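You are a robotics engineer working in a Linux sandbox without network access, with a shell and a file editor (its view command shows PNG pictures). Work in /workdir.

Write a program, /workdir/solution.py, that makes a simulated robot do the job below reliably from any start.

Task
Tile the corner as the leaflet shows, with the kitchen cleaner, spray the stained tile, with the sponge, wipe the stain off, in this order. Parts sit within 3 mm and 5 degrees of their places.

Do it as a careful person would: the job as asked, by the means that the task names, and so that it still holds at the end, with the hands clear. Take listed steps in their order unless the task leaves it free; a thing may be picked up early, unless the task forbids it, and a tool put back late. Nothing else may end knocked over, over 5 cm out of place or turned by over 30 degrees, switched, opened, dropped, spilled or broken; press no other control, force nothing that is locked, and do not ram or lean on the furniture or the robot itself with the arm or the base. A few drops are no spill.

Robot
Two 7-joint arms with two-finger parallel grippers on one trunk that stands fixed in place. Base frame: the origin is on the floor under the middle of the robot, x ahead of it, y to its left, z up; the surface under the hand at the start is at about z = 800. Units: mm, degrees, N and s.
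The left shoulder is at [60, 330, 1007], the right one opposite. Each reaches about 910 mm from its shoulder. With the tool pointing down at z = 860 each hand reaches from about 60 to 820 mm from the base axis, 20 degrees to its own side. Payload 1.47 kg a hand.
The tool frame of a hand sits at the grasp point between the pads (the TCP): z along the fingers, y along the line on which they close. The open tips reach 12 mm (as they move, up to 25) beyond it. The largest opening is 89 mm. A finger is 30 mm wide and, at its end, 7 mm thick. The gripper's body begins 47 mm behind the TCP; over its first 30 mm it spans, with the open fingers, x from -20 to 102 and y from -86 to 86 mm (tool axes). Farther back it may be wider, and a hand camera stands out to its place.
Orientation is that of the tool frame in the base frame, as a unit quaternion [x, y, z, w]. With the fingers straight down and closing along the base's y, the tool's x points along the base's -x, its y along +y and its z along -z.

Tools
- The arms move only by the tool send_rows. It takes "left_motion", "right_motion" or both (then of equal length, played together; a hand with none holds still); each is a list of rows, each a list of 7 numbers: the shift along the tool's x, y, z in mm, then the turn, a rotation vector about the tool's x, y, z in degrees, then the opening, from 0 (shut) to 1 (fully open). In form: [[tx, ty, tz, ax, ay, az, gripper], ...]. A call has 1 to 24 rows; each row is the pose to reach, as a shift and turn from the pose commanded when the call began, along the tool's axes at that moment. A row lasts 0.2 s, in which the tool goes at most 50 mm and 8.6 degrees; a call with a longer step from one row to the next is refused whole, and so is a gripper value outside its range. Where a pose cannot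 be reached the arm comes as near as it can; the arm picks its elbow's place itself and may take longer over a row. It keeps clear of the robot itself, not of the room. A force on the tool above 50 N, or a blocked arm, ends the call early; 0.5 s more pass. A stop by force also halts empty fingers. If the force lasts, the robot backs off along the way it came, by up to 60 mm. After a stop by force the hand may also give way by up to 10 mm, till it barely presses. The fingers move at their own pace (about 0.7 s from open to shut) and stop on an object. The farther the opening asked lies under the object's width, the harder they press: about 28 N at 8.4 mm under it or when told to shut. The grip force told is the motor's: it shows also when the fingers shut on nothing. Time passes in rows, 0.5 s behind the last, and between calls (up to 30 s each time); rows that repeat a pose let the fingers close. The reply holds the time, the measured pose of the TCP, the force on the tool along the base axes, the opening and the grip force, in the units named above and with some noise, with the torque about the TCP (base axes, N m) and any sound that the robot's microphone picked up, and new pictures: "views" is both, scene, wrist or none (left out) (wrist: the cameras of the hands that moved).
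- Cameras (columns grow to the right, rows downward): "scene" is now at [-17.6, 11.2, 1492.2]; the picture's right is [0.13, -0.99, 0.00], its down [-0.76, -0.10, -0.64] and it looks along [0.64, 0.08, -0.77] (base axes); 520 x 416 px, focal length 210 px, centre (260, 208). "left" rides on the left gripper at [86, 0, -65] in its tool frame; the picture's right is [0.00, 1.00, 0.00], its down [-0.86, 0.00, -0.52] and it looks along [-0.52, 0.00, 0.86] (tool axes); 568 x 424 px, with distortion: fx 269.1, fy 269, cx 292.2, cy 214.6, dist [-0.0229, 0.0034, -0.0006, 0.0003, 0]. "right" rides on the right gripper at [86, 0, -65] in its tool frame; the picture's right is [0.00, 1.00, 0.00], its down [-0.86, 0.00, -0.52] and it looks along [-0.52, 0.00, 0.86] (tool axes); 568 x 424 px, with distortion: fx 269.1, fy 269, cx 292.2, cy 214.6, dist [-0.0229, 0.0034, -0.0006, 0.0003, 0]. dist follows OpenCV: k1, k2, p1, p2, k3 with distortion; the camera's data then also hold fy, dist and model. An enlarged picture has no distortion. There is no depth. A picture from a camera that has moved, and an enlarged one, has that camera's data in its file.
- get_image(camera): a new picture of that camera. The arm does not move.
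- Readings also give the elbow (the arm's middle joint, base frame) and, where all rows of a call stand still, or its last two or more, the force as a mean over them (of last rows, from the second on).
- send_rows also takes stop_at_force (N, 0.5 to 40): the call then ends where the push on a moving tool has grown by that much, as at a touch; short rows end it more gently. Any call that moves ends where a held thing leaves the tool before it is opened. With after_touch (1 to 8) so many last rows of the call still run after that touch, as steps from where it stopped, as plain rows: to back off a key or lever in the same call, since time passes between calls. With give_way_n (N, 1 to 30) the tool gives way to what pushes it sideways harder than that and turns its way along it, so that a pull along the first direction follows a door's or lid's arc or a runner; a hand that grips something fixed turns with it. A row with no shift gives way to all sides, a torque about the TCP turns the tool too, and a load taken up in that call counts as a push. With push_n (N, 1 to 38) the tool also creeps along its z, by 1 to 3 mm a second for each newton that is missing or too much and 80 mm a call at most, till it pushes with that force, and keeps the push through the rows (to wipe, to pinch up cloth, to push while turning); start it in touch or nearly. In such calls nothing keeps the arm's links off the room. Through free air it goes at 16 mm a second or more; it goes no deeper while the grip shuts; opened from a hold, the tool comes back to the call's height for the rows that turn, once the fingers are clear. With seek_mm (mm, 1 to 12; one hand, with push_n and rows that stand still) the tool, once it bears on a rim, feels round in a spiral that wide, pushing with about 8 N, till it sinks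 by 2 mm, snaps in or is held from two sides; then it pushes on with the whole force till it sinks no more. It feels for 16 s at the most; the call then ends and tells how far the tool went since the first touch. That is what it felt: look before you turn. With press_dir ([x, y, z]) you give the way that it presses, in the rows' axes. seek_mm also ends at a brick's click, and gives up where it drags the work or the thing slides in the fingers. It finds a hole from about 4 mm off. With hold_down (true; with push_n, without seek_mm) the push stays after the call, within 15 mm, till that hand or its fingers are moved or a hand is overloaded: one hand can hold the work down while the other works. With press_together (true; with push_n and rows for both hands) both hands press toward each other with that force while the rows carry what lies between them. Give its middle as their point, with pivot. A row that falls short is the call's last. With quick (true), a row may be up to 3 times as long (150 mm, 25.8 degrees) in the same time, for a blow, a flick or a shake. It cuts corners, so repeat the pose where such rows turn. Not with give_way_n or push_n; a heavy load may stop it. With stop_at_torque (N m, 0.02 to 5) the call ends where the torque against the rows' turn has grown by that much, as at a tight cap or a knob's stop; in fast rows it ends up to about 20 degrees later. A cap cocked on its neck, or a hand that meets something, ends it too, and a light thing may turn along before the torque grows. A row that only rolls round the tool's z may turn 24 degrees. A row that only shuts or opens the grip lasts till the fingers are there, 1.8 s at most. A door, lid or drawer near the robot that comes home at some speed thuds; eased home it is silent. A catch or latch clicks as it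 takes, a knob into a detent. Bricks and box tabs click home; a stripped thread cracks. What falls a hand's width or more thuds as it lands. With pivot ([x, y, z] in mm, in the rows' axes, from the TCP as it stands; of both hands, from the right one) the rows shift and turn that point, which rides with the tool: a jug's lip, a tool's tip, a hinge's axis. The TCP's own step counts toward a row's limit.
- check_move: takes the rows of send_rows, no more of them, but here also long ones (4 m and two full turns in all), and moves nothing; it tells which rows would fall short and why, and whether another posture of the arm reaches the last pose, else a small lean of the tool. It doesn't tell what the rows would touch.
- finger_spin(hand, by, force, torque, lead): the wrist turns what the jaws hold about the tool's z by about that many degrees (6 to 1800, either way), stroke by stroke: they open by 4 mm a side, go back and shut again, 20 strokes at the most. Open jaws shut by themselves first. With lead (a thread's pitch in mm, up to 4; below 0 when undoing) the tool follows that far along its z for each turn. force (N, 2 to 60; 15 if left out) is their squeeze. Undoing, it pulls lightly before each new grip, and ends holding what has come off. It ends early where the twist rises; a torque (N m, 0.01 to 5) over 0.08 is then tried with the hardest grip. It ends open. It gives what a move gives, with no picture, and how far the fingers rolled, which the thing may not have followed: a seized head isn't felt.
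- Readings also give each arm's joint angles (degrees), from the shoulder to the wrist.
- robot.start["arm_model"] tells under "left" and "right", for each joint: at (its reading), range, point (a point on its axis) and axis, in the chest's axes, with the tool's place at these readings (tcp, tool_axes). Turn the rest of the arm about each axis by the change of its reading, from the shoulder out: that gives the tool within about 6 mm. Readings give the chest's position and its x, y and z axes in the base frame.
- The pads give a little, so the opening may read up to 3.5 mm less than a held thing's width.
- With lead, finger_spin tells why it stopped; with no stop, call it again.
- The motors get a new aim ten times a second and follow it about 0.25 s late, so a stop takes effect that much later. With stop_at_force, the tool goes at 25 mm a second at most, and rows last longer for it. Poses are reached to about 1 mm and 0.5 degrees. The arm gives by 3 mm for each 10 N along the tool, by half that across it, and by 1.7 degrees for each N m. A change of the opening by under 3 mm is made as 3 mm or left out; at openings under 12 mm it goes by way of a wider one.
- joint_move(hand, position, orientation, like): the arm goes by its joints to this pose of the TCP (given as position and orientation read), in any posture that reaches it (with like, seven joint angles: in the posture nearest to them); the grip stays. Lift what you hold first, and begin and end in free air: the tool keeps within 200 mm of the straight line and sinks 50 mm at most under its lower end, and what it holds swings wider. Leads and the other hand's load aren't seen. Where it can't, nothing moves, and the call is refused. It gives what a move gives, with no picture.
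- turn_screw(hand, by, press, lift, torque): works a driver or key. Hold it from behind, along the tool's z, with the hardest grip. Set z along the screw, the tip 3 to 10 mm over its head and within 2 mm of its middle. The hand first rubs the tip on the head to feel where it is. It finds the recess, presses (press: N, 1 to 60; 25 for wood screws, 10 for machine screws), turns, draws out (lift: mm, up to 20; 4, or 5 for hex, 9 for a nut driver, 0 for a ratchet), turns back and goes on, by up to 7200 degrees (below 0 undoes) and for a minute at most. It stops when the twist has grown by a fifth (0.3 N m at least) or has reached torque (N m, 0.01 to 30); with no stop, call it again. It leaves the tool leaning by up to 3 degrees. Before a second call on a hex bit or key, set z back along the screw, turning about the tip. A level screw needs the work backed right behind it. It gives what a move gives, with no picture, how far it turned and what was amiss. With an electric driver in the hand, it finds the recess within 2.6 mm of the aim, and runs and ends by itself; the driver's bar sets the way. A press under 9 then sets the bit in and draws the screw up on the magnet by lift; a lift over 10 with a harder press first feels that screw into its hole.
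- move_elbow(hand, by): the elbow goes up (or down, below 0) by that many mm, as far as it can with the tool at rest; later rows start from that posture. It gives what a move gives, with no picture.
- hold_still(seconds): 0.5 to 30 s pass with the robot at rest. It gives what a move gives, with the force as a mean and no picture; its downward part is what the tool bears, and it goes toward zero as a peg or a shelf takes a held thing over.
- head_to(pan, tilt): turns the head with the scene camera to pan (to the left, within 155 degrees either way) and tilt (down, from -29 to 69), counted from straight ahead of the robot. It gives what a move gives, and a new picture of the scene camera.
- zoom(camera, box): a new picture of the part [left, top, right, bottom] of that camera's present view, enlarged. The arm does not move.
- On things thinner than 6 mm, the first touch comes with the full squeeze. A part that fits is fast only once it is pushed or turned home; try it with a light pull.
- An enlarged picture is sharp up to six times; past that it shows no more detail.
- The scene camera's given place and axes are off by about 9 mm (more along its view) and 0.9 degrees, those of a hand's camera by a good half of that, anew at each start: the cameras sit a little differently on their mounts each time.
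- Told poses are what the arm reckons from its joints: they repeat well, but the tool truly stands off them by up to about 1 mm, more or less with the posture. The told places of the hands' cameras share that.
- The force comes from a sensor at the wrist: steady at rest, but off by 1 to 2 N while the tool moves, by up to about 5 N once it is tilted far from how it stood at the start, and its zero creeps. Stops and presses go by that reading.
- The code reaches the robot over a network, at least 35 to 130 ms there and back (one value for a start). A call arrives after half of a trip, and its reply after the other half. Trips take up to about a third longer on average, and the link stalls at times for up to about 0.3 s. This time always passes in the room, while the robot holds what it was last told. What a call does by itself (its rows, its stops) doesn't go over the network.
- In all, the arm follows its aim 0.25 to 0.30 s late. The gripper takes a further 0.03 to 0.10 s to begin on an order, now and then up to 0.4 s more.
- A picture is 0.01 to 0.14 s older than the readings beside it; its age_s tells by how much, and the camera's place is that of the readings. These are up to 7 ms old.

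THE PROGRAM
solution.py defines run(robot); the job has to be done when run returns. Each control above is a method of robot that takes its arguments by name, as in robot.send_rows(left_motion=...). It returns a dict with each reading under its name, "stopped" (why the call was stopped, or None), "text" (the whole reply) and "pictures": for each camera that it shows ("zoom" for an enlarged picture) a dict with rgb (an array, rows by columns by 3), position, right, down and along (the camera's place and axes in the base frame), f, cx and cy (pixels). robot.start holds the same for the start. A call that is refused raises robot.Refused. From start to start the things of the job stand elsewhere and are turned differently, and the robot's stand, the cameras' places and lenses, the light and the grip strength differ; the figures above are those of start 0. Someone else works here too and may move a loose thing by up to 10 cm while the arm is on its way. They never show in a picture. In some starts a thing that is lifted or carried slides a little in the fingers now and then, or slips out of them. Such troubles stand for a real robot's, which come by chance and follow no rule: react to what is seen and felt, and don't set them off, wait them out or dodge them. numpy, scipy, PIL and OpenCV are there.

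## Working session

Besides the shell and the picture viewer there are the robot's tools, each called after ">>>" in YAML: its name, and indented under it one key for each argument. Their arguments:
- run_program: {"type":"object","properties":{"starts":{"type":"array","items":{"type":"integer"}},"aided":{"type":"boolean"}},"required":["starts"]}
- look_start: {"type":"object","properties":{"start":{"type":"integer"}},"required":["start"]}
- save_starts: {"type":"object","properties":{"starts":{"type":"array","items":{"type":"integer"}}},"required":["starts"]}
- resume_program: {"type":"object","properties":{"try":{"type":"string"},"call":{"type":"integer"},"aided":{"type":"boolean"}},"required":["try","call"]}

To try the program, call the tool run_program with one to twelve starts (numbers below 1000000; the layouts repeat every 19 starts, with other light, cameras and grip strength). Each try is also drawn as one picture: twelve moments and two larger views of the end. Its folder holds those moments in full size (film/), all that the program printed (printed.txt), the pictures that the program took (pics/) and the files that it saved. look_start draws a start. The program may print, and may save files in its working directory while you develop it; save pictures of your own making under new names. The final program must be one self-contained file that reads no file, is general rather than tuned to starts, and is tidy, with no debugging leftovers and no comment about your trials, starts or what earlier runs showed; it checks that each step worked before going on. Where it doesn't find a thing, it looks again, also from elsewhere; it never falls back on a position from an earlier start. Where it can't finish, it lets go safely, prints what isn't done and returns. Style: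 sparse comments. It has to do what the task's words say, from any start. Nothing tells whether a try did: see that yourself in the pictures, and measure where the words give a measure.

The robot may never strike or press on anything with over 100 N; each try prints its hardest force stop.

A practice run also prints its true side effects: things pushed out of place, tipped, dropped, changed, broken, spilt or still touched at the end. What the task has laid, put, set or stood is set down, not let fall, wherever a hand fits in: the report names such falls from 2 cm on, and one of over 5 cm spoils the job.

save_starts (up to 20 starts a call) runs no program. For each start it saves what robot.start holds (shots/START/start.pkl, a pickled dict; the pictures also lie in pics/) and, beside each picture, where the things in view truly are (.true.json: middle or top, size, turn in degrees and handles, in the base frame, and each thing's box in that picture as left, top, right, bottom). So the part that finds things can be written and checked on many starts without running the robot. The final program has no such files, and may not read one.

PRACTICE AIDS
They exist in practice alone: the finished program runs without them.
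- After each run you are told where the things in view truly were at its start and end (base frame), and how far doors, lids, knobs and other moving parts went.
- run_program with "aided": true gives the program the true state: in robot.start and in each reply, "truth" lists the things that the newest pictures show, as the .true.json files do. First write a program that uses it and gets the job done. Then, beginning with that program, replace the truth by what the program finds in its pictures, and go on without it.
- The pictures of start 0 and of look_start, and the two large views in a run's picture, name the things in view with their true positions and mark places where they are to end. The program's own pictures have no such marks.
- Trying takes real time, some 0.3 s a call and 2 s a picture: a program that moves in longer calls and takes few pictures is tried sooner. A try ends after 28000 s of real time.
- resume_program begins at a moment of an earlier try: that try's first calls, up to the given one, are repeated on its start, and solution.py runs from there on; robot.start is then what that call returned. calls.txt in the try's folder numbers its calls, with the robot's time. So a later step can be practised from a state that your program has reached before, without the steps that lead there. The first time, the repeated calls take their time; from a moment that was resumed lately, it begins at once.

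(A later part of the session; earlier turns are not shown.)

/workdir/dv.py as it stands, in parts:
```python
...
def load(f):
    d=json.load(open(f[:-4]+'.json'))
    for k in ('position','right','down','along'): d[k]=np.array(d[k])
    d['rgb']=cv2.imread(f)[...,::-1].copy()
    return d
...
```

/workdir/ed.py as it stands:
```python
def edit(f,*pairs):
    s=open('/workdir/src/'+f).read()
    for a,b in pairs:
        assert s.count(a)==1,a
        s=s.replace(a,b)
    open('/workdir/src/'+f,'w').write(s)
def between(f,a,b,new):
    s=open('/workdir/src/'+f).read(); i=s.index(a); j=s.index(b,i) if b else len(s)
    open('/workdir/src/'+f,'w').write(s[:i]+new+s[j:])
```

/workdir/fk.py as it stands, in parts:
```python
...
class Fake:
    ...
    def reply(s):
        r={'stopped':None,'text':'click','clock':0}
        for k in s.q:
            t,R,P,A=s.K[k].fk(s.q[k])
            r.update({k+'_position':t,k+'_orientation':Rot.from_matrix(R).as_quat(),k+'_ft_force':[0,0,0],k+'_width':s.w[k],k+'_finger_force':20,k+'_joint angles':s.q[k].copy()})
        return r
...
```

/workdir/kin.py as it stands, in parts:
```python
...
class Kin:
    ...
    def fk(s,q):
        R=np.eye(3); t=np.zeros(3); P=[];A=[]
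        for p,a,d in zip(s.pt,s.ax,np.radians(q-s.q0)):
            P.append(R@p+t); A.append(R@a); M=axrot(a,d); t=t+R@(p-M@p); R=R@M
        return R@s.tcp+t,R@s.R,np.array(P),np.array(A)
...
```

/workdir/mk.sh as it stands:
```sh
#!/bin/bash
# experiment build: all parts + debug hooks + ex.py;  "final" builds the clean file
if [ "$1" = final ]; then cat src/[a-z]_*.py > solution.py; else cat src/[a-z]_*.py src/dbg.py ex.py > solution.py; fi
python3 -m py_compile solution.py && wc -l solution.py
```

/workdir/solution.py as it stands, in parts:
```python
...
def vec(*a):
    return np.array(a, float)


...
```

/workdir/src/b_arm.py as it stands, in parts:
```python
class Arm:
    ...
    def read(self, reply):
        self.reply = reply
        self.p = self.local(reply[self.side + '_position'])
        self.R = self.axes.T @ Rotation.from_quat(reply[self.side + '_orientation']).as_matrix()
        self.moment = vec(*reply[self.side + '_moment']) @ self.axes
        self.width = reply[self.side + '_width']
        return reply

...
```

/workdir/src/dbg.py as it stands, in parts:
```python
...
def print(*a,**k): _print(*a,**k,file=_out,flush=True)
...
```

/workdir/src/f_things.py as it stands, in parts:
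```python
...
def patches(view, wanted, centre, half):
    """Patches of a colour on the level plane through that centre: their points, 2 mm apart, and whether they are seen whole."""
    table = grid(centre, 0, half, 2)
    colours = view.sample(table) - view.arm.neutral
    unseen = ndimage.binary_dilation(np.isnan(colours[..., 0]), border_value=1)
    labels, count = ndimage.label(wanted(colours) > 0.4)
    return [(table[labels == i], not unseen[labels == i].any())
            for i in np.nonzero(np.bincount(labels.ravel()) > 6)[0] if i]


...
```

```bash
cd /workdir && cat > t_leaf.py <<'E'
import pickle,sys,numpy as np
from kin import Kin
S=pickle.load(open('shots/10/start.pkl','rb')); K=Kin(S,'right')
np.set_printoptions(precision=0,suppress=True,linewidth=170)
u=np.array([-.342,-.94,0]); n=np.array([.94,-.342,0]); Z=np.array([0,0,1.])
B=np.array([np.array([19,-641,-35])+u*a+n*(-96+134*t)+Z*265*t for a in np.linspace(-210,210,22) for t in np.linspace(0,1,16)])
from scipy.spatial import cKDTree
T=cKDTree(B)
for r in sys.argv[1:]:
    Q=[q for q in pickle.load(open(f'runs/{r}/q.pkl','rb')) if q[1]=='right']
    L=pickle.load(open(f'runs/{r}/log.pkl','rb')); e=[e for e in L if e['side']=='right' and e['origin'].any()][-1]
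    best={}
    for a,b in zip(Q,Q[1:]):
        qa,qb=np.array(a[2]),np.array(b[2])
        for t in np.linspace(0,1,int(abs(qa-qb).max()/6)+2)[1:]:
            p,R,P,A=K.fk(qa+(qb-qa)*t)
            parts={'fore':([P[3]+(P[5]-P[3])*s for s in np.linspace(0,1,6)],50),'wrist':([P[5],P[6],p-R[:,2]*200,p-R[:,2]*150],50),'cam':([p+R@(86,0,-80),p+R@(60,0,-120)],30),'hand':([p+R@(0,y,z) for y,z in((60,-70),(-60,-70),(45,0),(-45,0))],22)}
            for k,(pts,rad) in parts.items():
                d=T.query((np.array(pts)-e['origin'])@e['axes'])[0].min()-rad
                if d<best.get(b[3],(45,))[0]: best[b[3]]=(d,k,b[0],(p-e['origin'])@e['axes'],qb,round(t,1))
    print(r)
    for k,v in sorted(best.items(),key=lambda kv:kv[1][0])[:3]: print('   ',k,round(v[0]),*v[1:])
E
python3 t_leaf.py 079_start211 079_start200 079_start209 079_start217 079_start226 079_start204 079_start227
```

```text
079_start211
    set_cleaner 41 fore 934.0 [ 372. -369.  173.] [-2. 42.  5. 72.  2. 18. -7.] 1.0
    take_cleaner 42 fore 794.7 [ 371. -370.  174.] [-0. 42.  3. 72.  3. 18. -7.] 1.0
079_start200
079_start209
    take_cleaner 5 fore 947.6 [ 365. -416.  173.] [  6.  22.   1. 105.   4.   5.  -4.] 1.0
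    set_cleaner 25 fore 1142.9 [ 364. -418.  172.] [ 28.  23. -21. 103.  36.   8. -29.] 1.0
    wipe_stain 37 hand 1159.3 [ 119. -354.  241.] [ 49.  -4. -29. 120. -14.  41.  25.] 0.3
079_start217
    take_cleaner 27 fore 789.7 [ 374. -443.  173.] [-16.  34.  10.  83.  30.  20. -45.] 1.0
    set_cleaner 44 fore 985.2 [ 374. -445.  172.] [ 10.  37. -27.  80.  63.  30. -62.] 1.0
079_start226
079_start204
079_start227
    wipe_stain 42 hand 1048.5 [ 154. -357.  254.] [ 25.  18. -24.  92. -18.  63.  74.] 0.4
```

```bash
cd /workdir && python3 - <<'E'
import pickle,numpy as np,cv2
S=pickle.load(open('shots/13/start.pkl','rb')); pic=S['pictures']['scene']
u=np.array([-.342,-.94,0]); n=np.array([.94,-.342,0]); Z=np.array([0,0,1.])
im=cv2.resize(pic['rgb'][:,:,::-1],None,fx=6,fy=6,interpolation=cv2.INTER_CUBIC)
def pr(p):
    d=p-pic['position']; z=d@pic['along']; return (int(6*(pic['cx']+pic['f']*(d@pic['right'])/z)),int(6*(pic['cy']+pic['f']*(d@pic['down'])/z)))
c=np.array([420,-675,800.])
for a in (-210,210):
    for b,h,col in ((-96,0,(0,0,255)),(38,265,(0,255,0)),(96,265,(255,0,0)),(96,0,(0,255,255))):
        cv2.circle(im,pr(c+u*a+n*b+Z*h),5,col,-1)
cv2.imwrite('v/a.png',im[450:1150,1300:2150])
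E
```

```text
(no output)
```

View /workdir/v/a.png

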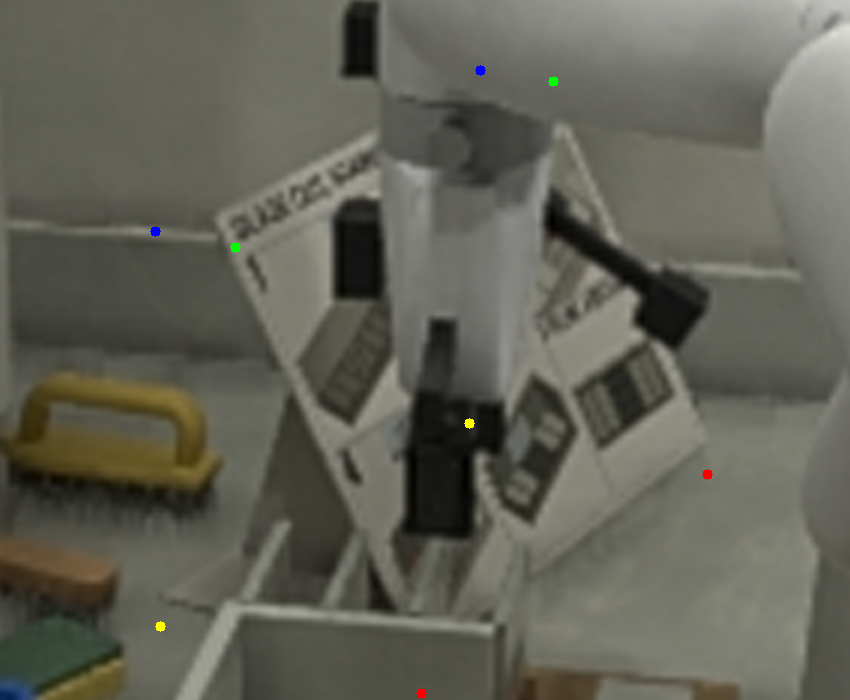

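```bash
cd /workdir && ls runs/079_start211/film; python3 - <<'E'
import cv2,numpy as np,glob
for r in ('079_start211','079_start200'):
    fs=sorted(glob.glob(f'runs/{r}/film/*.png')); ims=[cv2.imread(f,0).astype('f4') for f in fs]
    print(r,ims[0].shape)
    if r=='079_start211': box=(335,90,372,150)
    else: box=None
    cv2.imwrite(f'v/{r}.png',np.vstack([np.hstack([cv2.resize(cv2.imread(f)[40:220,230:420],None,fx=1.3,fy=1.3) for f in fs[i:i+6]]) for i in (0,6)]))
    if box:
        t=ims[0][box[1]:box[3],box[0]:box[2]]
        for f,im in zip(fs,ims):
            s,q=cv2.phaseCorrelate(t,im[box[1]:box[3],box[0]:box[2]]); print(f[-14:],np.round(s,2),round(q,2))
E
```

```text
00_0s.png
01_35s.png
02_72s.png
03_121s.png
04_173s.png
05_241s.png
06_342s.png
07_477s.png
08_621s.png
09_768s.png
10_898s.png
11_1021s.png
079_start211 (400, 640)
film/00_0s.png [0. 0.] 1.0
ilm/01_35s.png [0.19 0.29] 0.34
ilm/02_72s.png [-18.28  -2.8 ] 0.1
lm/03_121s.png [ 5.75 -0.61] -0.04
lm/04_173s.png [0.12 0.37] 0.27
lm/05_241s.png [-0.04 -0.19] 0.22
lm/06_342s.png [-0.1 -1. ] 0.26
lm/07_477s.png [-1.04 -0.86] 0.1
lm/08_621s.png [1.25 0.12] 0.12
lm/09_768s.png [ 5.51 -1.16] -0.09
lm/10_898s.png [-0.25 -0.31] 0.28
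m/11_1021s.png [-0.3  -0.17] 0.32
079_start200 (400, 640)
```

```bash
cd /workdir && python3 - <<'E'
import cv2,numpy as np,glob
r='079_start211'
fs=sorted(glob.glob(f'runs/{r}/film/*.png')); ims=[cv2.imread(f).astype('f4') for f in fs]
row=[np.clip(abs(im-ims[0])[60:200,330:470]*4,0,255) for im in ims]
row[0]=ims[0][60:200,330:470]
cv2.imwrite('v/a.png',cv2.resize(np.vstack([np.hstack(row[:6]),np.hstack(row[6:])]),None,fx=1.5,fy=1.5).astype('u1'))
E
```

```text
(no output)
```

View /workdir/v/a.png

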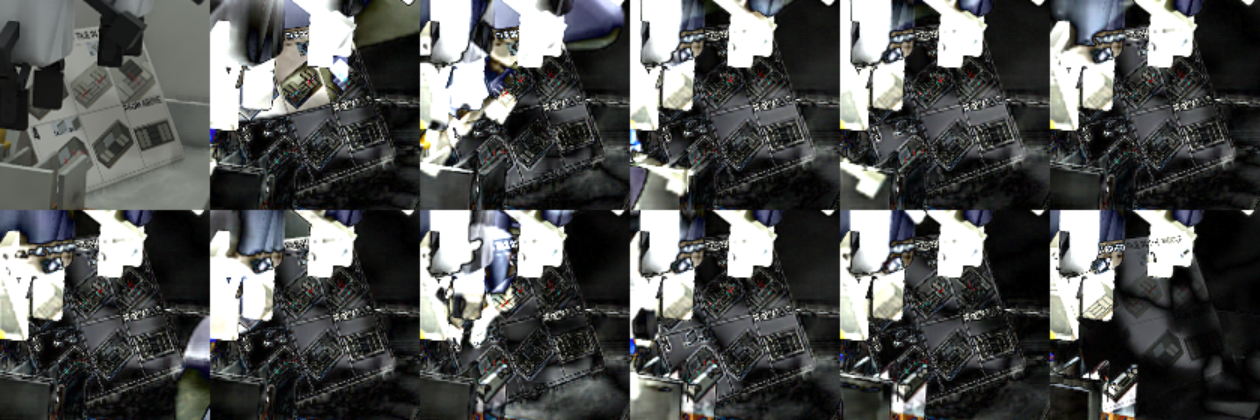

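```bash
cd /workdir && python3 - <<'E'
import cv2,numpy as np,glob
row=[]
for r in ('079_start211','079_start200','079_start209'):
    fs=sorted(glob.glob(f'runs/{r}/film/*.png')); a,b=[cv2.imread(f).astype('f4') for f in (fs[0],fs[-1])]
    row.append(np.vstack([b[40:220,300:500],np.clip(abs(a-b)[40:220,300:500]*4,0,255)]))
cv2.imwrite('v/a.png',cv2.resize(np.hstack(row),None,fx=2,fy=2).astype('u1'))
E
```

```text
(no output)
```

View /workdir/v/a.png

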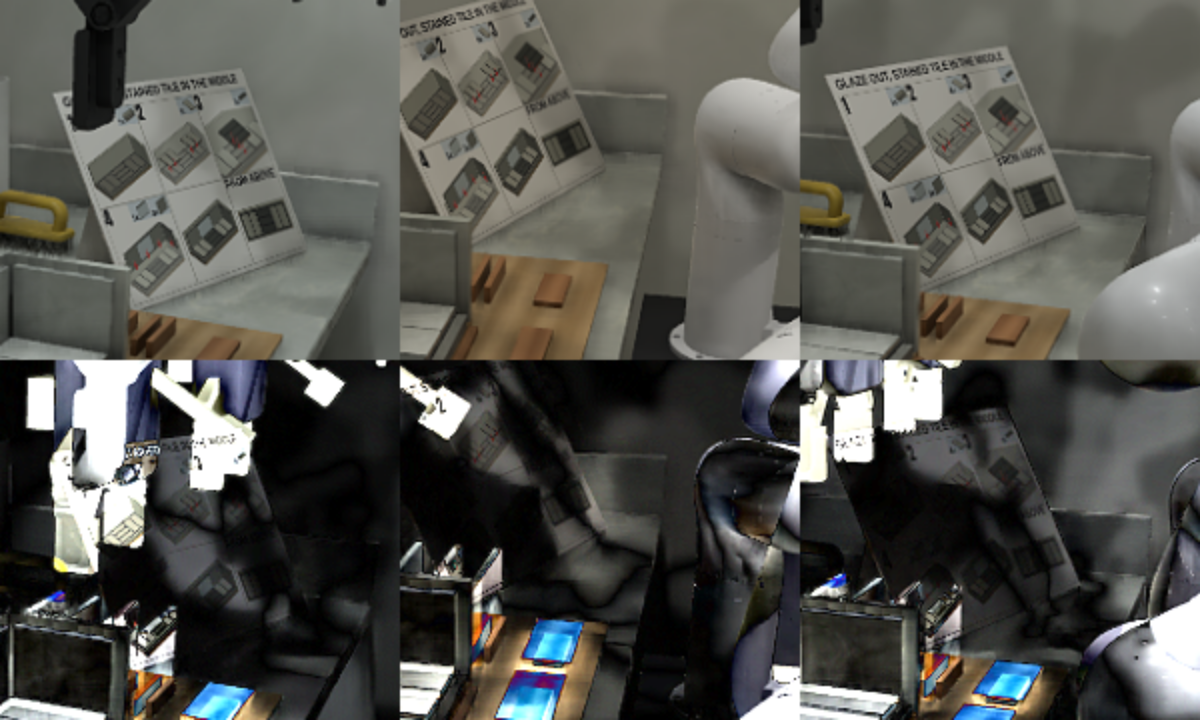

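```bash
cd /workdir && for r in runs/0[5-7]*; do [ -f $r/dbg.txt ] || continue; grep -q "DROP" $r/dbg.txt && continue; n=$(grep -c "=====" $r/dbg.txt); t=$(grep -c "TILED" $r/dbg.txt); s=$(grep "RAISED Slipped('the [a-z]* hand lost" $r/dbg.txt | awk '{print $1}' | tr '\n' ' '); [ $n -ge 7 -o -n "$s" ] && echo "${r#runs/} n$n t$t $s"; done | awk '{printf "%s; ",$0}' | cut -c1-4500
```

```text
052_start114 n6 t0 lay_tile ; 052_start115 n7 t1 ; 052_start118 n7 t1 ; 052_start122 n7 t1 ; 059_start115 n7 t1 lay_tile ; 059_start116 n7 t0 ; 059_start119 n7 t1 ; 059_start126 n7 t1 stand_skirting ; 059_start128 n7 t1 lay_tile ; 059_start129 n7 t1 ; 059_start132 n7 t1 ; 059_start133 n7 t1 ; 064_start115 n7 t1 lay_tile stand_skirting ; 064_start116 n7 t1 ; 064_start119 n7 t1 ; 064_start126 n2 t0 lay_tile ; 064_start128 n7 t0 ; 064_start132 n3 t0 lay_tile lay_tile ; 064_start133 n7 t1 ; 064_start145 n7 t1 ; 073_start152 n7 t1 ; 073_start153 n7 t1 ; 073_start154 n2 t0 lay_tile ; 073_start156 n7 t1 stand_skirting ; 073_start165 n7 t1 ; 073_start168 n7 t1 ; 073_start169 n7 t1 ; 078_start196 n7 t1 ; 078_start197 n7 t1 ; 078_start198 n7 t1 ; 078_start199 n7 t1 stand_skirting ; 078_start200 n4 t0 lay_tile ; 078_start201 n7 t1 ; 078_start204 n5 t0 lay_tile ; 078_start206 n7 t1 ; 079_start200 n7 t1 lay_tile ; 079_start204 n7 t1 ; 079_start209 n7 t1 ; 079_start211 n7 t1 ; 079_start217 n7 t1 ; 079_start225 n7 t1 lay_tile ; 079_start226 n7 t1 ; 079_start227 n7 t1 lay_tile ; 
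```

```bash
cd /workdir && for r in 059_start126 064_start115 073_start156 078_start199; do echo == $r; grep -B5 -A3 "stand_skirting RAISED" runs/$r/dbg.txt | sed 's/  */ /g' | cut -c1-170 | grep -v spot_st; done; grep -h "lay_tile RAISED Slipped('the" runs/0[5-7]*/dbg.txt | sed 's/.*hand lost what it held..//;s/q \[.*\]//' | tr '\n' ';'
```

```text
== 059_start126
 tile_floors q[39,-7,16,125,-11,61,-30] t517.7
 stain 220
 sight_skirting ([ -64.9 -301.6 81. ] -0.12 True)
 pick_skirting [ 0.4 -0. 116.9] w 9.2 q[22,-38,-13,156,-9,62,-73] t529.1
 stand_skirting RAISED Slipped('the right hand lost what it held') [ -65.2 -301.9 123.3] q [23, -40, -12, 152, -8, 67, -73] 530.4
 stain 212
 sight_skirting ([ -65. -302. 81.] -0.46 True)
== 064_start115
 seat_skirting True
 stain 0
 sight_skirting ([ -16.2 -301.4 81. ] -0.17 False)
 pick_skirting [ -0.3 0.3 116.8] w 9.3 q[16,-26,-8,148,-4,57,-79] t700.4
 stand_skirting RAISED Slipped('the right hand lost what it held') [ -16.6 -301.5 123.7] q [16, -28, -8, 145, -4, 63, -78] 701.6
 stain 0
 sight_skirting ([ -15.7 -303. 81. ] -0.67 False)
== 073_start156
 seat_skirting True
 stain 0
 sight_skirting ([ -16.4 -301.5 81. ] 0.12 False)
 pick_skirting [-24.2 0.1 115.8] w 9.2 q[11,-24,4,148,20,53,-88] t697.1
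 stand_skirting RAISED Slipped('the right hand lost what it held') [ -16.5 -307.9 125. ] q [8, -26, 6, 144, 20, 59, -87] 698.4
 stain 0
 sight_skirting ([ -16.9 -302.4 81. ] 0.20 False)
== 078_start199
 seat_skirting True
 stain 0
 sight_skirting ([ -16.2 -301.8 81. ] 0.18 False)
 pick_skirting [-48.9 0.1 108.7] w 9.2 q[34,-15,-28,141,30,52,-101] t624.5
 stand_skirting RAISED Slipped('the right hand lost what it held') [ -15.4 -314.1 124.9] q [33, -17, -27, 139, 27, 56, -98] 625.9
 stain 0
 sight_skirting ([ -16.2 -305.2 81. ] 0.05 False)
 [-33.5 175.7  70. ]  333.8; [-147.9 -301.9   70.2]  96.1; [-141.8  -31.2   68.3]  489.1; [  6.2 249.8  63.6]  503.3; [ 0.  87.3 49.3]  228.8; [-148.4 -302.1   59.7]  95.4; [-49.3 165.1  69.9]  246.6; [ 0.1 87.2 71.1]  316.4; [-115.9  269.2   57.2]  826.5; [  5.8 248.6  70.8]  354.4; [  6.1 319.   57.7]  425.5; [-142.3  -33.5   66.3]  501.4; [-41.4 -24.8  68.1]  522.5; [-11.3 184.3  70.3]  437.5;
```

```bash
cd /workdir && python3 - <<'E'
from ed import *
edit('b_arm.py',("        self.moment = vec(*reply[self.side + '_moment']) @ self.axes\n",""))
E
cp -r src src_bak_083; ./mk.sh final && python3 - <<'E'
import ast,re,collections
s=open('solution.py').read(); t=ast.parse(s)
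words=collections.Counter(re.findall(r'[A-Za-z_]\w*',s))
for n in ast.walk(t):
    if isinstance(n,(ast.FunctionDef,ast.ClassDef)) and words[n.name]<2: print('unused',n.name)
    if isinstance(n,ast.Name) and isinstance(n.ctx,ast.Store) and words[n.id]<2: print('unused',n.id)
    if isinstance(n,ast.FunctionDef):
        loads={m.id for m in ast.walk(n) if isinstance(m,ast.Name) and isinstance(m.ctx,ast.Load)}
        for m in ast.walk(n):
            if isinstance(m,ast.Name) and isinstance(m.ctx,ast.Store) and m.id not in loads and m.id!='_': print('local',n.name,m.id)
        for a in n.args.args:
            if a.arg not in loads: print('arg',n.name,a.arg)
print(max(map(len,s.split('\n'))), [l for l in s.split('\n') if 'print' in l or 'open(' in l])
E
for s in 229 231 232 233 240 241 243 234 235 237; do echo -n "$s:$((s%19)) "; done
```

```text
1512 solution.py
local patches count
unused run
145 ['        print(f\'Not done: {", ".join(name for name, _ in steps)} ({trouble}).\')', "            print(f'The {arm.side} hand could not be cleared ({trouble}).')"]
229:1 231:3 232:4 233:5 240:12 241:13 243:15 234:6 235:7 237:9 
```

```bash
cd /workdir && python3 - <<'E'
from ed import *
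edit('f_things.py',("    labels, count = ndimage.label(wanted(colours) > 0.4)","    labels, _ = ndimage.label(wanted(colours) > 0.4)"))
E
./mk.sh final
```

```text
1512 solution.py
```

>>> run_program:
  starts: [229,231,232,233,240,241,243,234,235,237]

```text
start 229: the program ran to its end; ended at 1129 s after 591 calls; force stops 0; side effects: none; picture: runs/084_start229/film.png
truly, at the start (base frame, mm): white floor tile middle [285.0, 285.0, 824.0], turned 0.0 degrees; white floor tile middle [258.0, 155.0, 824.0], turned -90.0 degrees; white floor tile middle [258.0, -139.0, 824.0], turned -90.0 degrees; white floor tile middle [258.0, -286.0, 824.0], turned -90.0 degrees; grey floor tile middle [432.0, 265.0, 824.0], turned 0.0 degrees; grey floor tile middle [432.0, 335.0, 824.0], turned 0.0 degrees; grey floor tile middle [258.0, 8.0, 824.0], turned -90.0 degrees; skirting tile middle [479.0, -286.0, 863.0], turned -90.0 degrees; stained tile middle [335.0, -286.0, 863.0], turned -90.0 degrees; skirting tile middle [383.0, -286.0, 863.0], turned -90.0 degrees; skirting tile middle [431.0, -286.0, 863.0], turned -90.0 degrees; kitchen cleaner middle [810.0, -401.0, 935.0], turned -3.0 degrees; sponge middle [620.0, -327.0, 816.0]; corner panel middle [406.0, 10.0, 873.0], turned -90.0 degrees; tiling board middle [355.0, -10.0, 816.0], turned -90.0 degrees; spray head middle [721.0, -28.0, 945.0], turned -97.0 degrees
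truly, at the end (base frame, mm): white floor tile middle [401.0, 160.0, 840.0], turned 180.0 degrees; white floor tile middle [401.0, 103.0, 840.0], turned 180.0 degrees; white floor tile middle [400.0, -129.0, 840.0], turned 0.0 degrees; white floor tile middle [400.0, -71.0, 840.0], turned 0.0 degrees; grey floor tile middle [440.0, 16.0, 840.0], turned -90.0 degrees; grey floor tile middle [401.0, 16.0, 840.0], turned -90.0 degrees; grey floor tile middle [362.0, 16.0, 840.0], turned -90.0 degrees; skirting tile middle [401.0, -165.0, 873.0], turned 180.0 degrees; stained tile middle [465.0, 16.0, 873.0], turned -90.0 degrees; skirting tile middle [465.0, 132.0, 873.0], turned -90.0 degrees; skirting tile middle [465.0, -100.0, 873.0], turned -90.0 degrees; kitchen cleaner middle [812.0, -401.0, 935.0], turned -4.0 degrees; sponge middle [619.0, -327.0, 816.0]; tiling leaflet middle [419.0, -625.0, 933.0], turned -110.0 degrees
truly, parts that move: blue trigger turns from 0 (shut) to 30 (open) degrees: -0 at the start, -0 to -0 on the way, -0 at the end; left double base unit door turns from 0 (shut) to 108 (open) degrees: 0 at the start, 0 to 0 on the way, 0 at the end; top drawer slides from 0 (shut) to 475 (open) mm: 0 at the start, 0 to 0 on the way, 0 at the end; second drawer slides from 0 (shut) to 475 (open) mm: 0 at the start, 0 to 0 on the way, 0 at the end; kitchen cleaner trigger turns from 0 (shut) to 20 (open) degrees: -0 at the start, -0 to 20 on the way, -0 at the end; soap dispenser pump slides from 0 (shut) to 13 (open) mm: -0 at the start, -0 to -0 on the way, -0 at the end

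start 231: the program ran to its end; ended at 1012 s after 493 calls; force stops 0; side effects: none; picture: runs/084_start231/film.png
truly, at the start (base frame, mm): white floor tile middle [385.0, 335.0, 824.0], turned 0.0 degrees; white floor tile middle [358.0, 205.0, 824.0], turned -90.0 degrees; white floor tile middle [358.0, -89.0, 824.0], turned -90.0 degrees; white floor tile middle [358.0, -236.0, 824.0], turned -90.0 degrees; grey floor tile middle [532.0, 315.0, 824.0], turned 0.0 degrees; grey floor tile middle [532.0, 385.0, 824.0], turned 0.0 degrees; grey floor tile middle [358.0, 58.0, 824.0], turned -90.0 degrees; skirting tile middle [579.0, -236.0, 863.0], turned -90.0 degrees; stained tile middle [435.0, -236.0, 863.0], turned -90.0 degrees; skirting tile middle [483.0, -236.0, 863.0], turned -90.0 degrees; skirting tile middle [531.0, -236.0, 863.0], turned -90.0 degrees; kitchen cleaner middle [870.0, -322.0, 935.0], turned 87.0 degrees; sponge middle [714.0, -258.0, 816.0]; corner panel middle [506.0, 60.0, 873.0], turned -90.0 degrees; tiling board middle [455.0, 40.0, 816.0], turned -90.0 degrees
truly, at the end (base frame, mm): white floor tile middle [501.0, 211.0, 840.0], turned 180.0 degrees; white floor tile middle [500.0, 153.0, 840.0], turned 180.0 degrees; white floor tile middle [500.0, -79.0, 840.0], turned 0.0 degrees; white floor tile middle [500.0, -21.0, 840.0], turned 0.0 degrees; grey floor tile middle [539.0, 66.0, 840.0], turned -90.0 degrees; grey floor tile middle [501.0, 66.0, 840.0], turned -90.0 degrees; grey floor tile middle [462.0, 66.0, 840.0], turned -90.0 degrees; skirting tile middle [501.0, -115.0, 873.0], turned 180.0 degrees; stained tile middle [565.0, 66.0, 873.0], turned -90.0 degrees; skirting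 tile middle [565.0, 182.0, 873.0], turned -90.0 degrees; skirting tile middle [565.0, -50.0, 873.0], turned -90.0 degrees; kitchen cleaner middle [869.0, -318.0, 935.0], turned 87.0 degrees; sponge middle [714.0, -259.0, 816.0]; tiling leaflet middle [519.0, -576.0, 933.0], turned -110.0 degrees
truly, parts that move: blue nozzle turns from 0 (shut) to 90 (open) degrees: 0 at the start, 0 to 0 on the way, 0 at the end; blue trigger turns from 0 (shut) to 30 (open) degrees: -0 at the start, -0 to -0 on the way, -0 at the end; kitchen cleaner trigger turns from 0 (shut) to 20 (open) degrees: -0 at the start, -0 to 20 on the way, -0 at the end; soap dispenser pump slides from 0 (shut) to 13 (open) mm: -0 at the start, -0 to -0 on the way, -0 at the end

start 232: the program ran to its end; ended at 1268 s after 634 calls; force stops 0; side effects: none; picture: runs/084_start232/film.png
truly, at the start (base frame, mm): white floor tile middle [285.0, 385.0, 824.0], turned 0.0 degrees; white floor tile middle [258.0, 255.0, 824.0], turned -90.0 degrees; white floor tile middle [258.0, -39.0, 824.0], turned -90.0 degrees; white floor tile middle [258.0, -186.0, 824.0], turned -90.0 degrees; grey floor tile middle [432.0, 365.0, 824.0], turned 0.0 degrees; grey floor tile middle [432.0, 435.0, 824.0], turned 0.0 degrees; grey floor tile middle [258.0, 108.0, 824.0], turned -90.0 degrees; skirting tile middle [479.0, -186.0, 863.0], turned -90.0 degrees; stained tile middle [335.0, -186.0, 863.0], turned -90.0 degrees; skirting tile middle [383.0, -186.0, 863.0], turned -90.0 degrees; skirting tile middle [431.0, -186.0, 863.0], turned -90.0 degrees; kitchen cleaner middle [838.0, -321.0, 935.0], turned -37.0 degrees; sponge middle [661.0, -200.0, 816.0]; corner panel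 middle [406.0, 110.0, 873.0], turned -90.0 degrees; tiling board middle [355.0, 90.0, 816.0], turned -90.0 degrees; blue nozzle middle [728.0, 123.0, 1068.0], turned to 0.0 degrees (shut 0.0, open 90.0)
truly, at the end (base frame, mm): white floor tile middle [401.0, 262.0, 840.0], turned 180.0 degrees; white floor tile middle [400.0, 204.0, 840.0], turned 180.0 degrees; white floor tile middle [401.0, -28.0, 840.0], turned 0.0 degrees; white floor tile middle [400.0, 29.0, 840.0], turned 0.0 degrees; grey floor tile middle [440.0, 117.0, 840.0], turned -90.0 degrees; grey floor tile middle [400.0, 117.0, 840.0], turned -90.0 degrees; grey floor tile middle [362.0, 116.0, 840.0], turned -90.0 degrees; skirting tile middle [401.0, -64.0, 873.0], turned -180.0 degrees; stained tile middle [465.0, 116.0, 873.0], turned -90.0 degrees; skirting tile middle [465.0, 233.0, 873.0], turned -90.0 degrees; skirting tile middle [465.0, 0.0, 873.0], turned -90.0 degrees; kitchen cleaner middle [838.0, -323.0, 935.0], turned -38.0 degrees; sponge middle [660.0, -200.0, 816.0]; tiling leaflet middle [420.0, -525.0, 933.0], turned -110.0 degrees
truly, parts that move: blue nozzle turns from 0 (shut) to 90 (open) degrees: 0 at the start, 0 to 0 on the way, 0 at the end; blue trigger turns from 0 (shut) to 30 (open) degrees: -0 at the start, -0 to -0 on the way, -0 at the end; kitchen cleaner trigger turns from 0 (shut) to 20 (open) degrees: -0 at the start, -0 to 20 on the way, -0 at the end; soap dispenser pump slides from 0 (shut) to 13 (open) mm: -0 at the start, -0 to -0 on the way, -0 at the end

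start 233: the program ran to its end; ended at 1106 s after 561 calls; force stops 0; side effects: none; picture: runs/084_start233/film.png
truly, at the start (base frame, mm): white floor tile middle [285.0, 435.0, 824.0], turned 0.0 degrees; white floor tile middle [258.0, 305.0, 824.0], turned -90.0 degrees; white floor tile middle [258.0, 11.0, 824.0], turned -90.0 degrees; white floor tile middle [258.0, -136.0, 824.0], turned -90.0 degrees; grey floor tile middle [432.0, 415.0, 824.0], turned 0.0 degrees; grey floor tile middle [432.0, 485.0, 824.0], turned 0.0 degrees; grey floor tile middle [258.0, 158.0, 824.0], turned -90.0 degrees; skirting tile middle [479.0, -136.0, 863.0], turned -90.0 degrees; stained tile middle [335.0, -136.0, 863.0], turned -90.0 degrees; skirting tile middle [383.0, -136.0, 863.0], turned -90.0 degrees; skirting tile middle [431.0, -136.0, 863.0], turned -90.0 degrees; kitchen cleaner middle [803.0, -278.0, 935.0], turned -18.0 degrees; sponge middle [675.0, -148.0, 816.0]; corner panel middle [406.0, 160.0, 873.0], turned -90.0 degrees; tiling board middle [355.0, 140.0, 816.0], turned -90.0 degrees; spray head middle [721.0, 122.0, 945.0], turned -97.0 degrees
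truly, at the end (base frame, mm): white floor tile middle [401.0, 311.0, 840.0], turned -180.0 degrees; white floor tile middle [400.0, 253.0, 840.0], turned 0.0 degrees; white floor tile middle [400.0, 21.0, 840.0], turned 0.0 degrees; white floor tile middle [400.0, 79.0, 840.0], turned 0.0 degrees; grey floor tile middle [439.0, 166.0, 840.0], turned -90.0 degrees; grey floor tile middle [401.0, 166.0, 840.0], turned -90.0 degrees; grey floor tile middle [362.0, 166.0, 840.0], turned -90.0 degrees; skirting tile middle [400.0, -15.0, 873.0], turned 180.0 degrees; stained tile middle [465.0, 166.0, 873.0], turned -90.0 degrees; skirting tile middle [465.0, 282.0, 873.0], turned -90.0 degrees; skirting tile middle [465.0, 50.0, 873.0], turned -90.0 degrees; kitchen cleaner middle [801.0, -276.0, 935.0], turned -19.0 degrees; sponge middle [674.0, -149.0, 816.0]; tiling leaflet middle [419.0, -475.0, 933.0], turned -110.0 degrees
truly, parts that move: blue nozzle turns from 0 (shut) to 90 (open) degrees: 0 at the start, 0 to 0 on the way, 0 at the end; blue trigger turns from 0 (shut) to 30 (open) degrees: -0 at the start, -0 to -0 on the way, -0 at the end; kitchen cleaner trigger turns from 0 (shut) to 20 (open) degrees: -0 at the start, -0 to 20 on the way, -0 at the end; soap dispenser pump slides from 0 (shut) to 13 (open) mm: -0 at the start, -0 to -0 on the way, -0 at the end

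start 240: the program ran to its end; ended at 1082 s after 549 calls; force stops 0; side effects: none; picture: runs/084_start240/film.png
truly, at the start (base frame, mm): white floor tile middle [285.0, 285.0, 824.0], turned 0.0 degrees; white floor tile middle [258.0, 155.0, 824.0], turned -90.0 degrees; white floor tile middle [258.0, -139.0, 824.0], turned -90.0 degrees; white floor tile middle [258.0, -286.0, 824.0], turned -90.0 degrees; grey floor tile middle [432.0, 265.0, 824.0], turned 0.0 degrees; grey floor tile middle [432.0, 335.0, 824.0], turned 0.0 degrees; grey floor tile middle [258.0, 8.0, 824.0], turned -90.0 degrees; skirting tile middle [479.0, -286.0, 863.0], turned -90.0 degrees; stained tile middle [335.0, -286.0, 863.0], turned -90.0 degrees; skirting tile middle [383.0, -286.0, 863.0], turned -90.0 degrees; skirting tile middle [431.0, -286.0, 863.0], turned -90.0 degrees; kitchen cleaner middle [778.0, -427.0, 935.0], turned -76.0 degrees; sponge middle [617.0, -307.0, 816.0]; corner panel middle [406.0, 10.0, 873.0], turned -90.0 degrees; tiling board middle [355.0, -10.0, 816.0], turned -90.0 degrees; blue nozzle middle [728.0, 23.0, 1068.0], turned to 0.0 degrees (shut 0.0, open 90.0)
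truly, at the end (base frame, mm): white floor tile middle [401.0, 161.0, 840.0], turned 180.0 degrees; white floor tile middle [401.0, 103.0, 840.0], turned -180.0 degrees; white floor tile middle [400.0, -129.0, 840.0], turned 0.0 degrees; white floor tile middle [400.0, -71.0, 840.0], turned 0.0 degrees; grey floor tile middle [440.0, 16.0, 840.0], turned -90.0 degrees; grey floor tile middle [401.0, 16.0, 840.0], turned -90.0 degrees; grey floor tile middle [362.0, 16.0, 840.0], turned -90.0 degrees; skirting tile middle [400.0, -165.0, 873.0], turned -180.0 degrees; stained tile middle [465.0, 16.0, 873.0], turned -90.0 degrees; skirting tile middle [465.0, 132.0, 873.0], turned -90.0 degrees; skirting tile middle [465.0, -100.0, 873.0], turned -90.0 degrees; kitchen cleaner middle [779.0, -425.0, 935.0], turned -75.0 degrees; sponge middle [617.0, -306.0, 816.0]; tiling leaflet middle [438.0, -628.0, 933.0], turned -114.0 degrees
truly, parts that move: blue nozzle turns from 0 (shut) to 90 (open) degrees: 0 at the start, 0 to 0 on the way, 0 at the end; blue trigger turns from 0 (shut) to 30 (open) degrees: -0 at the start, -0 to -0 on the way, -0 at the end; left double base unit door turns from 0 (shut) to 108 (open) degrees: 0 at the start, 0 to 0 on the way, 0 at the end; top drawer slides from 0 (shut) to 475 (open) mm: 0 at the start, 0 to 0 on the way, 0 at the end; second drawer slides from 0 (shut) to 475 (open) mm: 0 at the start, 0 to 0 on the way, 0 at the end; kitchen cleaner trigger turns from 0 (shut) to 20 (open) degrees: -0 at the start, -0 to 20 on the way, -0 at the end; soap dispenser pump slides from 0 (shut) to 13 (open) mm: -0 at the start, -0 to -0 on the way, -0 at the end

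start 241: the program ran to its end; ended at 1097 s after 559 calls; force stops 0; side effects: none; picture: runs/084_start241/film.png
truly, at the start (base frame, mm): white floor tile middle [285.0, 235.0, 824.0], turned 0.0 degrees; white floor tile middle [258.0, 105.0, 824.0], turned -90.0 degrees; white floor tile middle [258.0, -189.0, 824.0], turned -90.0 degrees; white floor tile middle [258.0, -336.0, 824.0], turned -90.0 degrees; grey floor tile middle [432.0, 215.0, 824.0], turned 0.0 degrees; grey floor tile middle [432.0, 285.0, 824.0], turned 0.0 degrees; grey floor tile middle [258.0, -42.0, 824.0], turned -90.0 degrees; skirting tile middle [479.0, -336.0, 863.0], turned -90.0 degrees; stained tile middle [335.0, -336.0, 863.0], turned -90.0 degrees; skirting tile middle [383.0, -336.0, 863.0], turned -90.0 degrees; skirting tile middle [431.0, -336.0, 863.0], turned -90.0 degrees; kitchen cleaner middle [768.0, -386.0, 935.0], turned -79.0 degrees; sponge middle [623.0, -355.0, 816.0]; corner panel middle [406.0, -40.0, 873.0], turned -90.0 degrees; tiling leaflet middle [419.0, -675.0, 933.0], turned -110.0 degrees; blue nozzle middle [728.0, -27.0, 1068.0], turned to 0.0 degrees (shut 0.0, open 90.0)
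truly, at the end (base frame, mm): white floor tile middle [401.0, 111.0, 840.0], turned -180.0 degrees; white floor tile middle [400.0, 52.0, 840.0], turned 180.0 degrees; white floor tile middle [401.0, -179.0, 840.0], turned 0.0 degrees; white floor tile middle [400.0, -121.0, 840.0], turned 0.0 degrees; grey floor tile middle [439.0, -34.0, 840.0], turned -90.0 degrees; grey floor tile middle [401.0, -34.0, 840.0], turned -90.0 degrees; grey floor tile middle [362.0, -34.0, 840.0], turned -90.0 degrees; skirting tile middle [401.0, -215.0, 873.0], turned 180.0 degrees; stained tile middle [465.0, -34.0, 873.0], turned -90.0 degrees; skirting tile middle [465.0, 81.0, 873.0], turned -90.0 degrees; skirting tile middle [465.0, -150.0, 873.0], turned -90.0 degrees; kitchen cleaner middle [767.0, -387.0, 935.0], turned -79.0 degrees; sponge middle [623.0, -354.0, 816.0]; tiling leaflet middle [419.0, -675.0, 933.0], turned -110.0 degrees
truly, parts that move: blue nozzle turns from 0 (shut) to 90 (open) degrees: 0 at the start, 0 to 0 on the way, 0 at the end; blue trigger turns from 0 (shut) to 30 (open) degrees: -0 at the start, -0 to -0 on the way, -0 at the end; kitchen cleaner trigger turns from 0 (shut) to 20 (open) degrees: -0 at the start, -0 to 20 on the way, -0 at the end; left double base unit door turns from 0 (shut) to 108 (open) degrees: 0 at the start, 0 to 0 on the way, 0 at the end; soap dispenser pump slides from 0 (shut) to 13 (open) mm: -0 at the start, -0 to -0 on the way, -0 at the end

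start 243: the program ran to its end; ended at 1112 s after 544 calls; force stops 0; side effects: none; picture: runs/084_start243/film.png
truly, at the start (base frame, mm): white floor tile middle [285.0, 335.0, 824.0], turned 0.0 degrees; white floor tile middle [258.0, 205.0, 824.0], turned -90.0 degrees; white floor tile middle [258.0, -89.0, 824.0], turned -90.0 degrees; white floor tile middle [258.0, -236.0, 824.0], turned -90.0 degrees; grey floor tile middle [432.0, 315.0, 824.0], turned 0.0 degrees; grey floor tile middle [432.0, 385.0, 824.0], turned 0.0 degrees; grey floor tile middle [258.0, 58.0, 824.0], turned -90.0 degrees; skirting tile middle [479.0, -236.0, 863.0], turned -90.0 degrees; stained tile middle [335.0, -236.0, 863.0], turned -90.0 degrees; skirting tile middle [383.0, -236.0, 863.0], turned -90.0 degrees; skirting tile middle [431.0, -236.0, 863.0], turned -90.0 degrees; kitchen cleaner middle [785.0, -398.0, 935.0], turned 14.0 degrees; sponge middle [657.0, -269.0, 816.0]; corner panel middle [406.0, 60.0, 873.0], turned -90.0 degrees; tiling board middle [355.0, 40.0, 816.0], turned -90.0 degrees; blue nozzle middle [728.0, 73.0, 1068.0], turned to 0.0 degrees (shut 0.0, open 90.0)
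truly, at the end (base frame, mm): white floor tile middle [400.0, 211.0, 840.0], turned -180.0 degrees; white floor tile middle [401.0, 152.0, 840.0], turned 180.0 degrees; white floor tile middle [400.0, -79.0, 840.0], turned 0.0 degrees; white floor tile middle [400.0, -21.0, 840.0], turned 0.0 degrees; grey floor tile middle [439.0, 66.0, 840.0], turned -90.0 degrees; grey floor tile middle [400.0, 66.0, 840.0], turned -90.0 degrees; grey floor tile middle [362.0, 66.0, 840.0], turned -90.0 degrees; skirting tile middle [401.0, -115.0, 873.0], turned 180.0 degrees; stained tile middle [465.0, 66.0, 873.0], turned -90.0 degrees; skirting tile middle [465.0, 182.0, 873.0], turned -90.0 degrees; skirting tile middle [465.0, -50.0, 873.0], turned -90.0 degrees; kitchen cleaner middle [787.0, -396.0, 935.0], turned 14.0 degrees; sponge middle [655.0, -268.0, 816.0]; tiling leaflet middle [419.0, -575.0, 933.0], turned -110.0 degrees
truly, parts that move: blue nozzle turns from 0 (shut) to 90 (open) degrees: 0 at the start, 0 to 0 on the way, 0 at the end; left double base unit door turns from 0 (shut) to 108 (open) degrees: 0 at the start, 0 to 0 on the way, 0 at the end; top drawer slides from 0 (shut) to 475 (open) mm: 0 at the start, 0 to 0 on the way, 0 at the end; second drawer slides from 0 (shut) to 475 (open) mm: 0 at the start, 0 to 0 on the way, 0 at the end; blue trigger turns from 0 (shut) to 30 (open) degrees: -0 at the start, -0 to -0 on the way, -0 at the end; soap dispenser pump slides from 0 (shut) to 13 (open) mm: -0 at the start, -0 to -0 on the way, -0 at the end; kitchen cleaner trigger turns from 0 (shut) to 20 (open) degrees: -0 at the start, -0 to 20 on the way, -0 at the end

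start 234: the program ran to its end; ended at 1022 s after 515 calls; force stops 0; side effects: none; picture: runs/084_start234/film.png
truly, at the start (base frame, mm): white floor tile middle [285.0, 335.0, 824.0], turned 0.0 degrees; white floor tile middle [258.0, 205.0, 824.0], turned -90.0 degrees; white floor tile middle [258.0, -89.0, 824.0], turned -90.0 degrees; white floor tile middle [258.0, -236.0, 824.0], turned -90.0 degrees; grey floor tile middle [432.0, 315.0, 824.0], turned 0.0 degrees; grey floor tile middle [432.0, 385.0, 824.0], turned 0.0 degrees; grey floor tile middle [258.0, 58.0, 824.0], turned -90.0 degrees; skirting tile middle [479.0, -236.0, 863.0], turned -90.0 degrees; stained tile middle [335.0, -236.0, 863.0], turned -90.0 degrees; skirting tile middle [383.0, -236.0, 863.0], turned -90.0 degrees; skirting tile middle [431.0, -236.0, 863.0], turned -90.0 degrees; kitchen cleaner middle [787.0, -388.0, 935.0], turned 149.0 degrees; sponge middle [658.0, -297.0, 816.0]; corner panel middle [406.0, 60.0, 873.0], turned -90.0 degrees; tiling leaflet middle [419.0, -575.0, 933.0], turned -110.0 degrees; blue nozzle middle [728.0, 73.0, 1068.0], turned to 0.0 degrees (shut 0.0, open 90.0)
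truly, at the end (base frame, mm): white floor tile middle [400.0, 210.0, 840.0], turned 180.0 degrees; white floor tile middle [400.0, 153.0, 840.0], turned 180.0 degrees; white floor tile middle [400.0, -79.0, 840.0], turned 0.0 degrees; white floor tile middle [400.0, -21.0, 840.0], turned 0.0 degrees; grey floor tile middle [440.0, 66.0, 840.0], turned -90.0 degrees; grey floor tile middle [401.0, 66.0, 840.0], turned -90.0 degrees; grey floor tile middle [362.0, 66.0, 840.0], turned -91.0 degrees; skirting tile middle [401.0, -115.0, 873.0], turned 180.0 degrees; stained tile middle [465.0, 66.0, 873.0], turned -90.0 degrees; skirting tile middle [465.0, 182.0, 873.0], turned -90.0 degrees; skirting tile middle [465.0, -50.0, 873.0], turned -90.0 degrees; kitchen cleaner middle [787.0, -388.0, 935.0], turned 149.0 degrees; sponge middle [655.0, -298.0, 816.0]; tiling leaflet middle [419.0, -575.0, 933.0], turned -110.0 degrees
truly, parts that move: blue nozzle turns from 0 (shut) to 90 (open) degrees: 0 at the start, 0 to 0 on the way, 0 at the end; left double base unit door turns from 0 (shut) to 108 (open) degrees: 0 at the start, 0 to 0 on the way, 0 at the end; blue trigger turns from 0 (shut) to 30 (open) degrees: -0 at the start, -0 to -0 on the way, -0 at the end; kitchen cleaner trigger turns from 0 (shut) to 20 (open) degrees: -0 at the start, -0 to 20 on the way, -0 at the end; soap dispenser pump slides from 0 (shut) to 13 (open) mm: -0 at the start, -0 to -0 on the way, -0 at the end

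start 235: the program ran to its end; ended at 1022 s after 528 calls; force stops 0; side effects: none; picture: runs/084_start235/film.png
truly, at the start (base frame, mm): white floor tile middle [285.0, 335.0, 824.0], turned 0.0 degrees; white floor tile middle [258.0, 205.0, 824.0], turned -90.0 degrees; white floor tile middle [258.0, -89.0, 824.0], turned -90.0 degrees; white floor tile middle [258.0, -236.0, 824.0], turned -90.0 degrees; grey floor tile middle [432.0, 315.0, 824.0], turned 0.0 degrees; grey floor tile middle [432.0, 385.0, 824.0], turned 0.0 degrees; grey floor tile middle [258.0, 58.0, 824.0], turned -90.0 degrees; skirting tile middle [479.0, -236.0, 863.0], turned -90.0 degrees; stained tile middle [335.0, -236.0, 863.0], turned -90.0 degrees; skirting tile middle [383.0, -236.0, 863.0], turned -90.0 degrees; skirting tile middle [431.0, -236.0, 863.0], turned -90.0 degrees; kitchen cleaner middle [788.0, -281.0, 935.0], turned -86.0 degrees; sponge middle [672.0, -258.0, 816.0]; corner panel middle [406.0, 60.0, 873.0], turned -90.0 degrees; tiling board middle [355.0, 40.0, 816.0], turned -90.0 degrees; blue nozzle middle [728.0, 73.0, 1068.0], turned to 0.0 degrees (shut 0.0, open 90.0)
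truly, at the end (base frame, mm): white floor tile middle [400.0, 211.0, 840.0], turned 180.0 degrees; white floor tile middle [400.0, 153.0, 840.0], turned -180.0 degrees; white floor tile middle [401.0, -79.0, 840.0], turned 0.0 degrees; white floor tile middle [400.0, -21.0, 840.0], turned 0.0 degrees; grey floor tile middle [439.0, 67.0, 840.0], turned -90.0 degrees; grey floor tile middle [400.0, 66.0, 840.0], turned -90.0 degrees; grey floor tile middle [362.0, 66.0, 840.0], turned -90.0 degrees; skirting tile middle [400.0, -115.0, 873.0], turned -180.0 degrees; stained tile middle [465.0, 66.0, 873.0], turned -90.0 degrees; skirting tile middle [465.0, 182.0, 873.0], turned -90.0 degrees; skirting tile middle [465.0, -50.0, 873.0], turned -90.0 degrees; kitchen cleaner middle [789.0, -281.0, 935.0], turned -89.0 degrees; sponge middle [671.0, -259.0, 816.0]; tiling leaflet middle [420.0, -575.0, 933.0], turned -110.0 degrees
truly, parts that move: blue nozzle turns from 0 (shut) to 90 (open) degrees: 0 at the start, 0 to 0 on the way, 0 at the end; blue trigger turns from 0 (shut) to 30 (open) degrees: -0 at the start, -0 to -0 on the way, -0 at the end; kitchen cleaner trigger turns from 0 (shut) to 20 (open) degrees: -0 at the start, -0 to 20 on the way, -0 at the end; soap dispenser pump slides from 0 (shut) to 13 (open) mm: -0 at the start, -0 to -0 on the way, -0 at the end

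start 237: the program ran to its end; ended at 1086 s after 535 calls; force stops 0; side effects: none; picture: runs/084_start237/film.png
truly, at the start (base frame, mm): white floor tile middle [335.0, 385.0, 824.0], turned 0.0 degrees; white floor tile middle [308.0, 255.0, 824.0], turned -90.0 degrees; white floor tile middle [308.0, -39.0, 824.0], turned -90.0 degrees; white floor tile middle [308.0, -186.0, 824.0], turned -90.0 degrees; grey floor tile middle [482.0, 365.0, 824.0], turned 0.0 degrees; grey floor tile middle [482.0, 435.0, 824.0], turned 0.0 degrees; grey floor tile middle [308.0, 108.0, 824.0], turned -90.0 degrees; skirting tile middle [529.0, -186.0, 863.0], turned -90.0 degrees; stained tile middle [385.0, -186.0, 863.0], turned -90.0 degrees; skirting tile middle [433.0, -186.0, 863.0], turned -90.0 degrees; skirting tile middle [481.0, -186.0, 863.0], turned -90.0 degrees; kitchen cleaner middle [804.0, -290.0, 935.0], turned 96.0 degrees; sponge middle [675.0, -209.0, 816.0]; corner panel middle [456.0, 110.0, 873.0], turned -90.0 degrees; tiling board middle [405.0, 90.0, 816.0], turned -90.0 degrees; blue nozzle middle [778.0, 123.0, 1068.0], turned to 0.0 degrees (shut 0.0, open 90.0)
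truly, at the end (base frame, mm): white floor tile middle [450.0, 261.0, 840.0], turned 180.0 degrees; white floor tile middle [451.0, 203.0, 840.0], turned -180.0 degrees; white floor tile middle [451.0, -28.0, 840.0], turned 0.0 degrees; white floor tile middle [450.0, 29.0, 840.0], turned 0.0 degrees; grey floor tile middle [490.0, 116.0, 840.0], turned -90.0 degrees; grey floor tile middle [451.0, 116.0, 840.0], turned -90.0 degrees; grey floor tile middle [412.0, 116.0, 840.0], turned -90.0 degrees; skirting tile middle [450.0, -65.0, 873.0], turned -180.0 degrees; stained tile middle [515.0, 116.0, 873.0], turned -90.0 degrees; skirting tile middle [515.0, 232.0, 873.0], turned -90.0 degrees; skirting tile middle [515.0, 0.0, 873.0], turned -90.0 degrees; kitchen cleaner middle [805.0, -292.0, 935.0], turned 97.0 degrees; sponge middle [674.0, -209.0, 816.0]; tiling leaflet middle [469.0, -525.0, 933.0], turned -110.0 degrees
truly, parts that move: blue nozzle turns from 0 (shut) to 90 (open) degrees: 0 at the start, 0 to 0 on the way, 0 at the end; left double base unit door turns from 0 (shut) to 108 (open) degrees: 0 at the start, 0 to 0 on the way, 0 at the end; blue trigger turns from 0 (shut) to 30 (open) degrees: -0 at the start, -0 to -0 on the way, -0 at the end; kitchen cleaner trigger turns from 0 (shut) to 20 (open) degrees: -0 at the start, -0 to 20 on the way, -0 at the end; soap dispenser pump slides from 0 (shut) to 13 (open) mm: -0 at the start, -0 to -0 on the way, -0 at the end
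```

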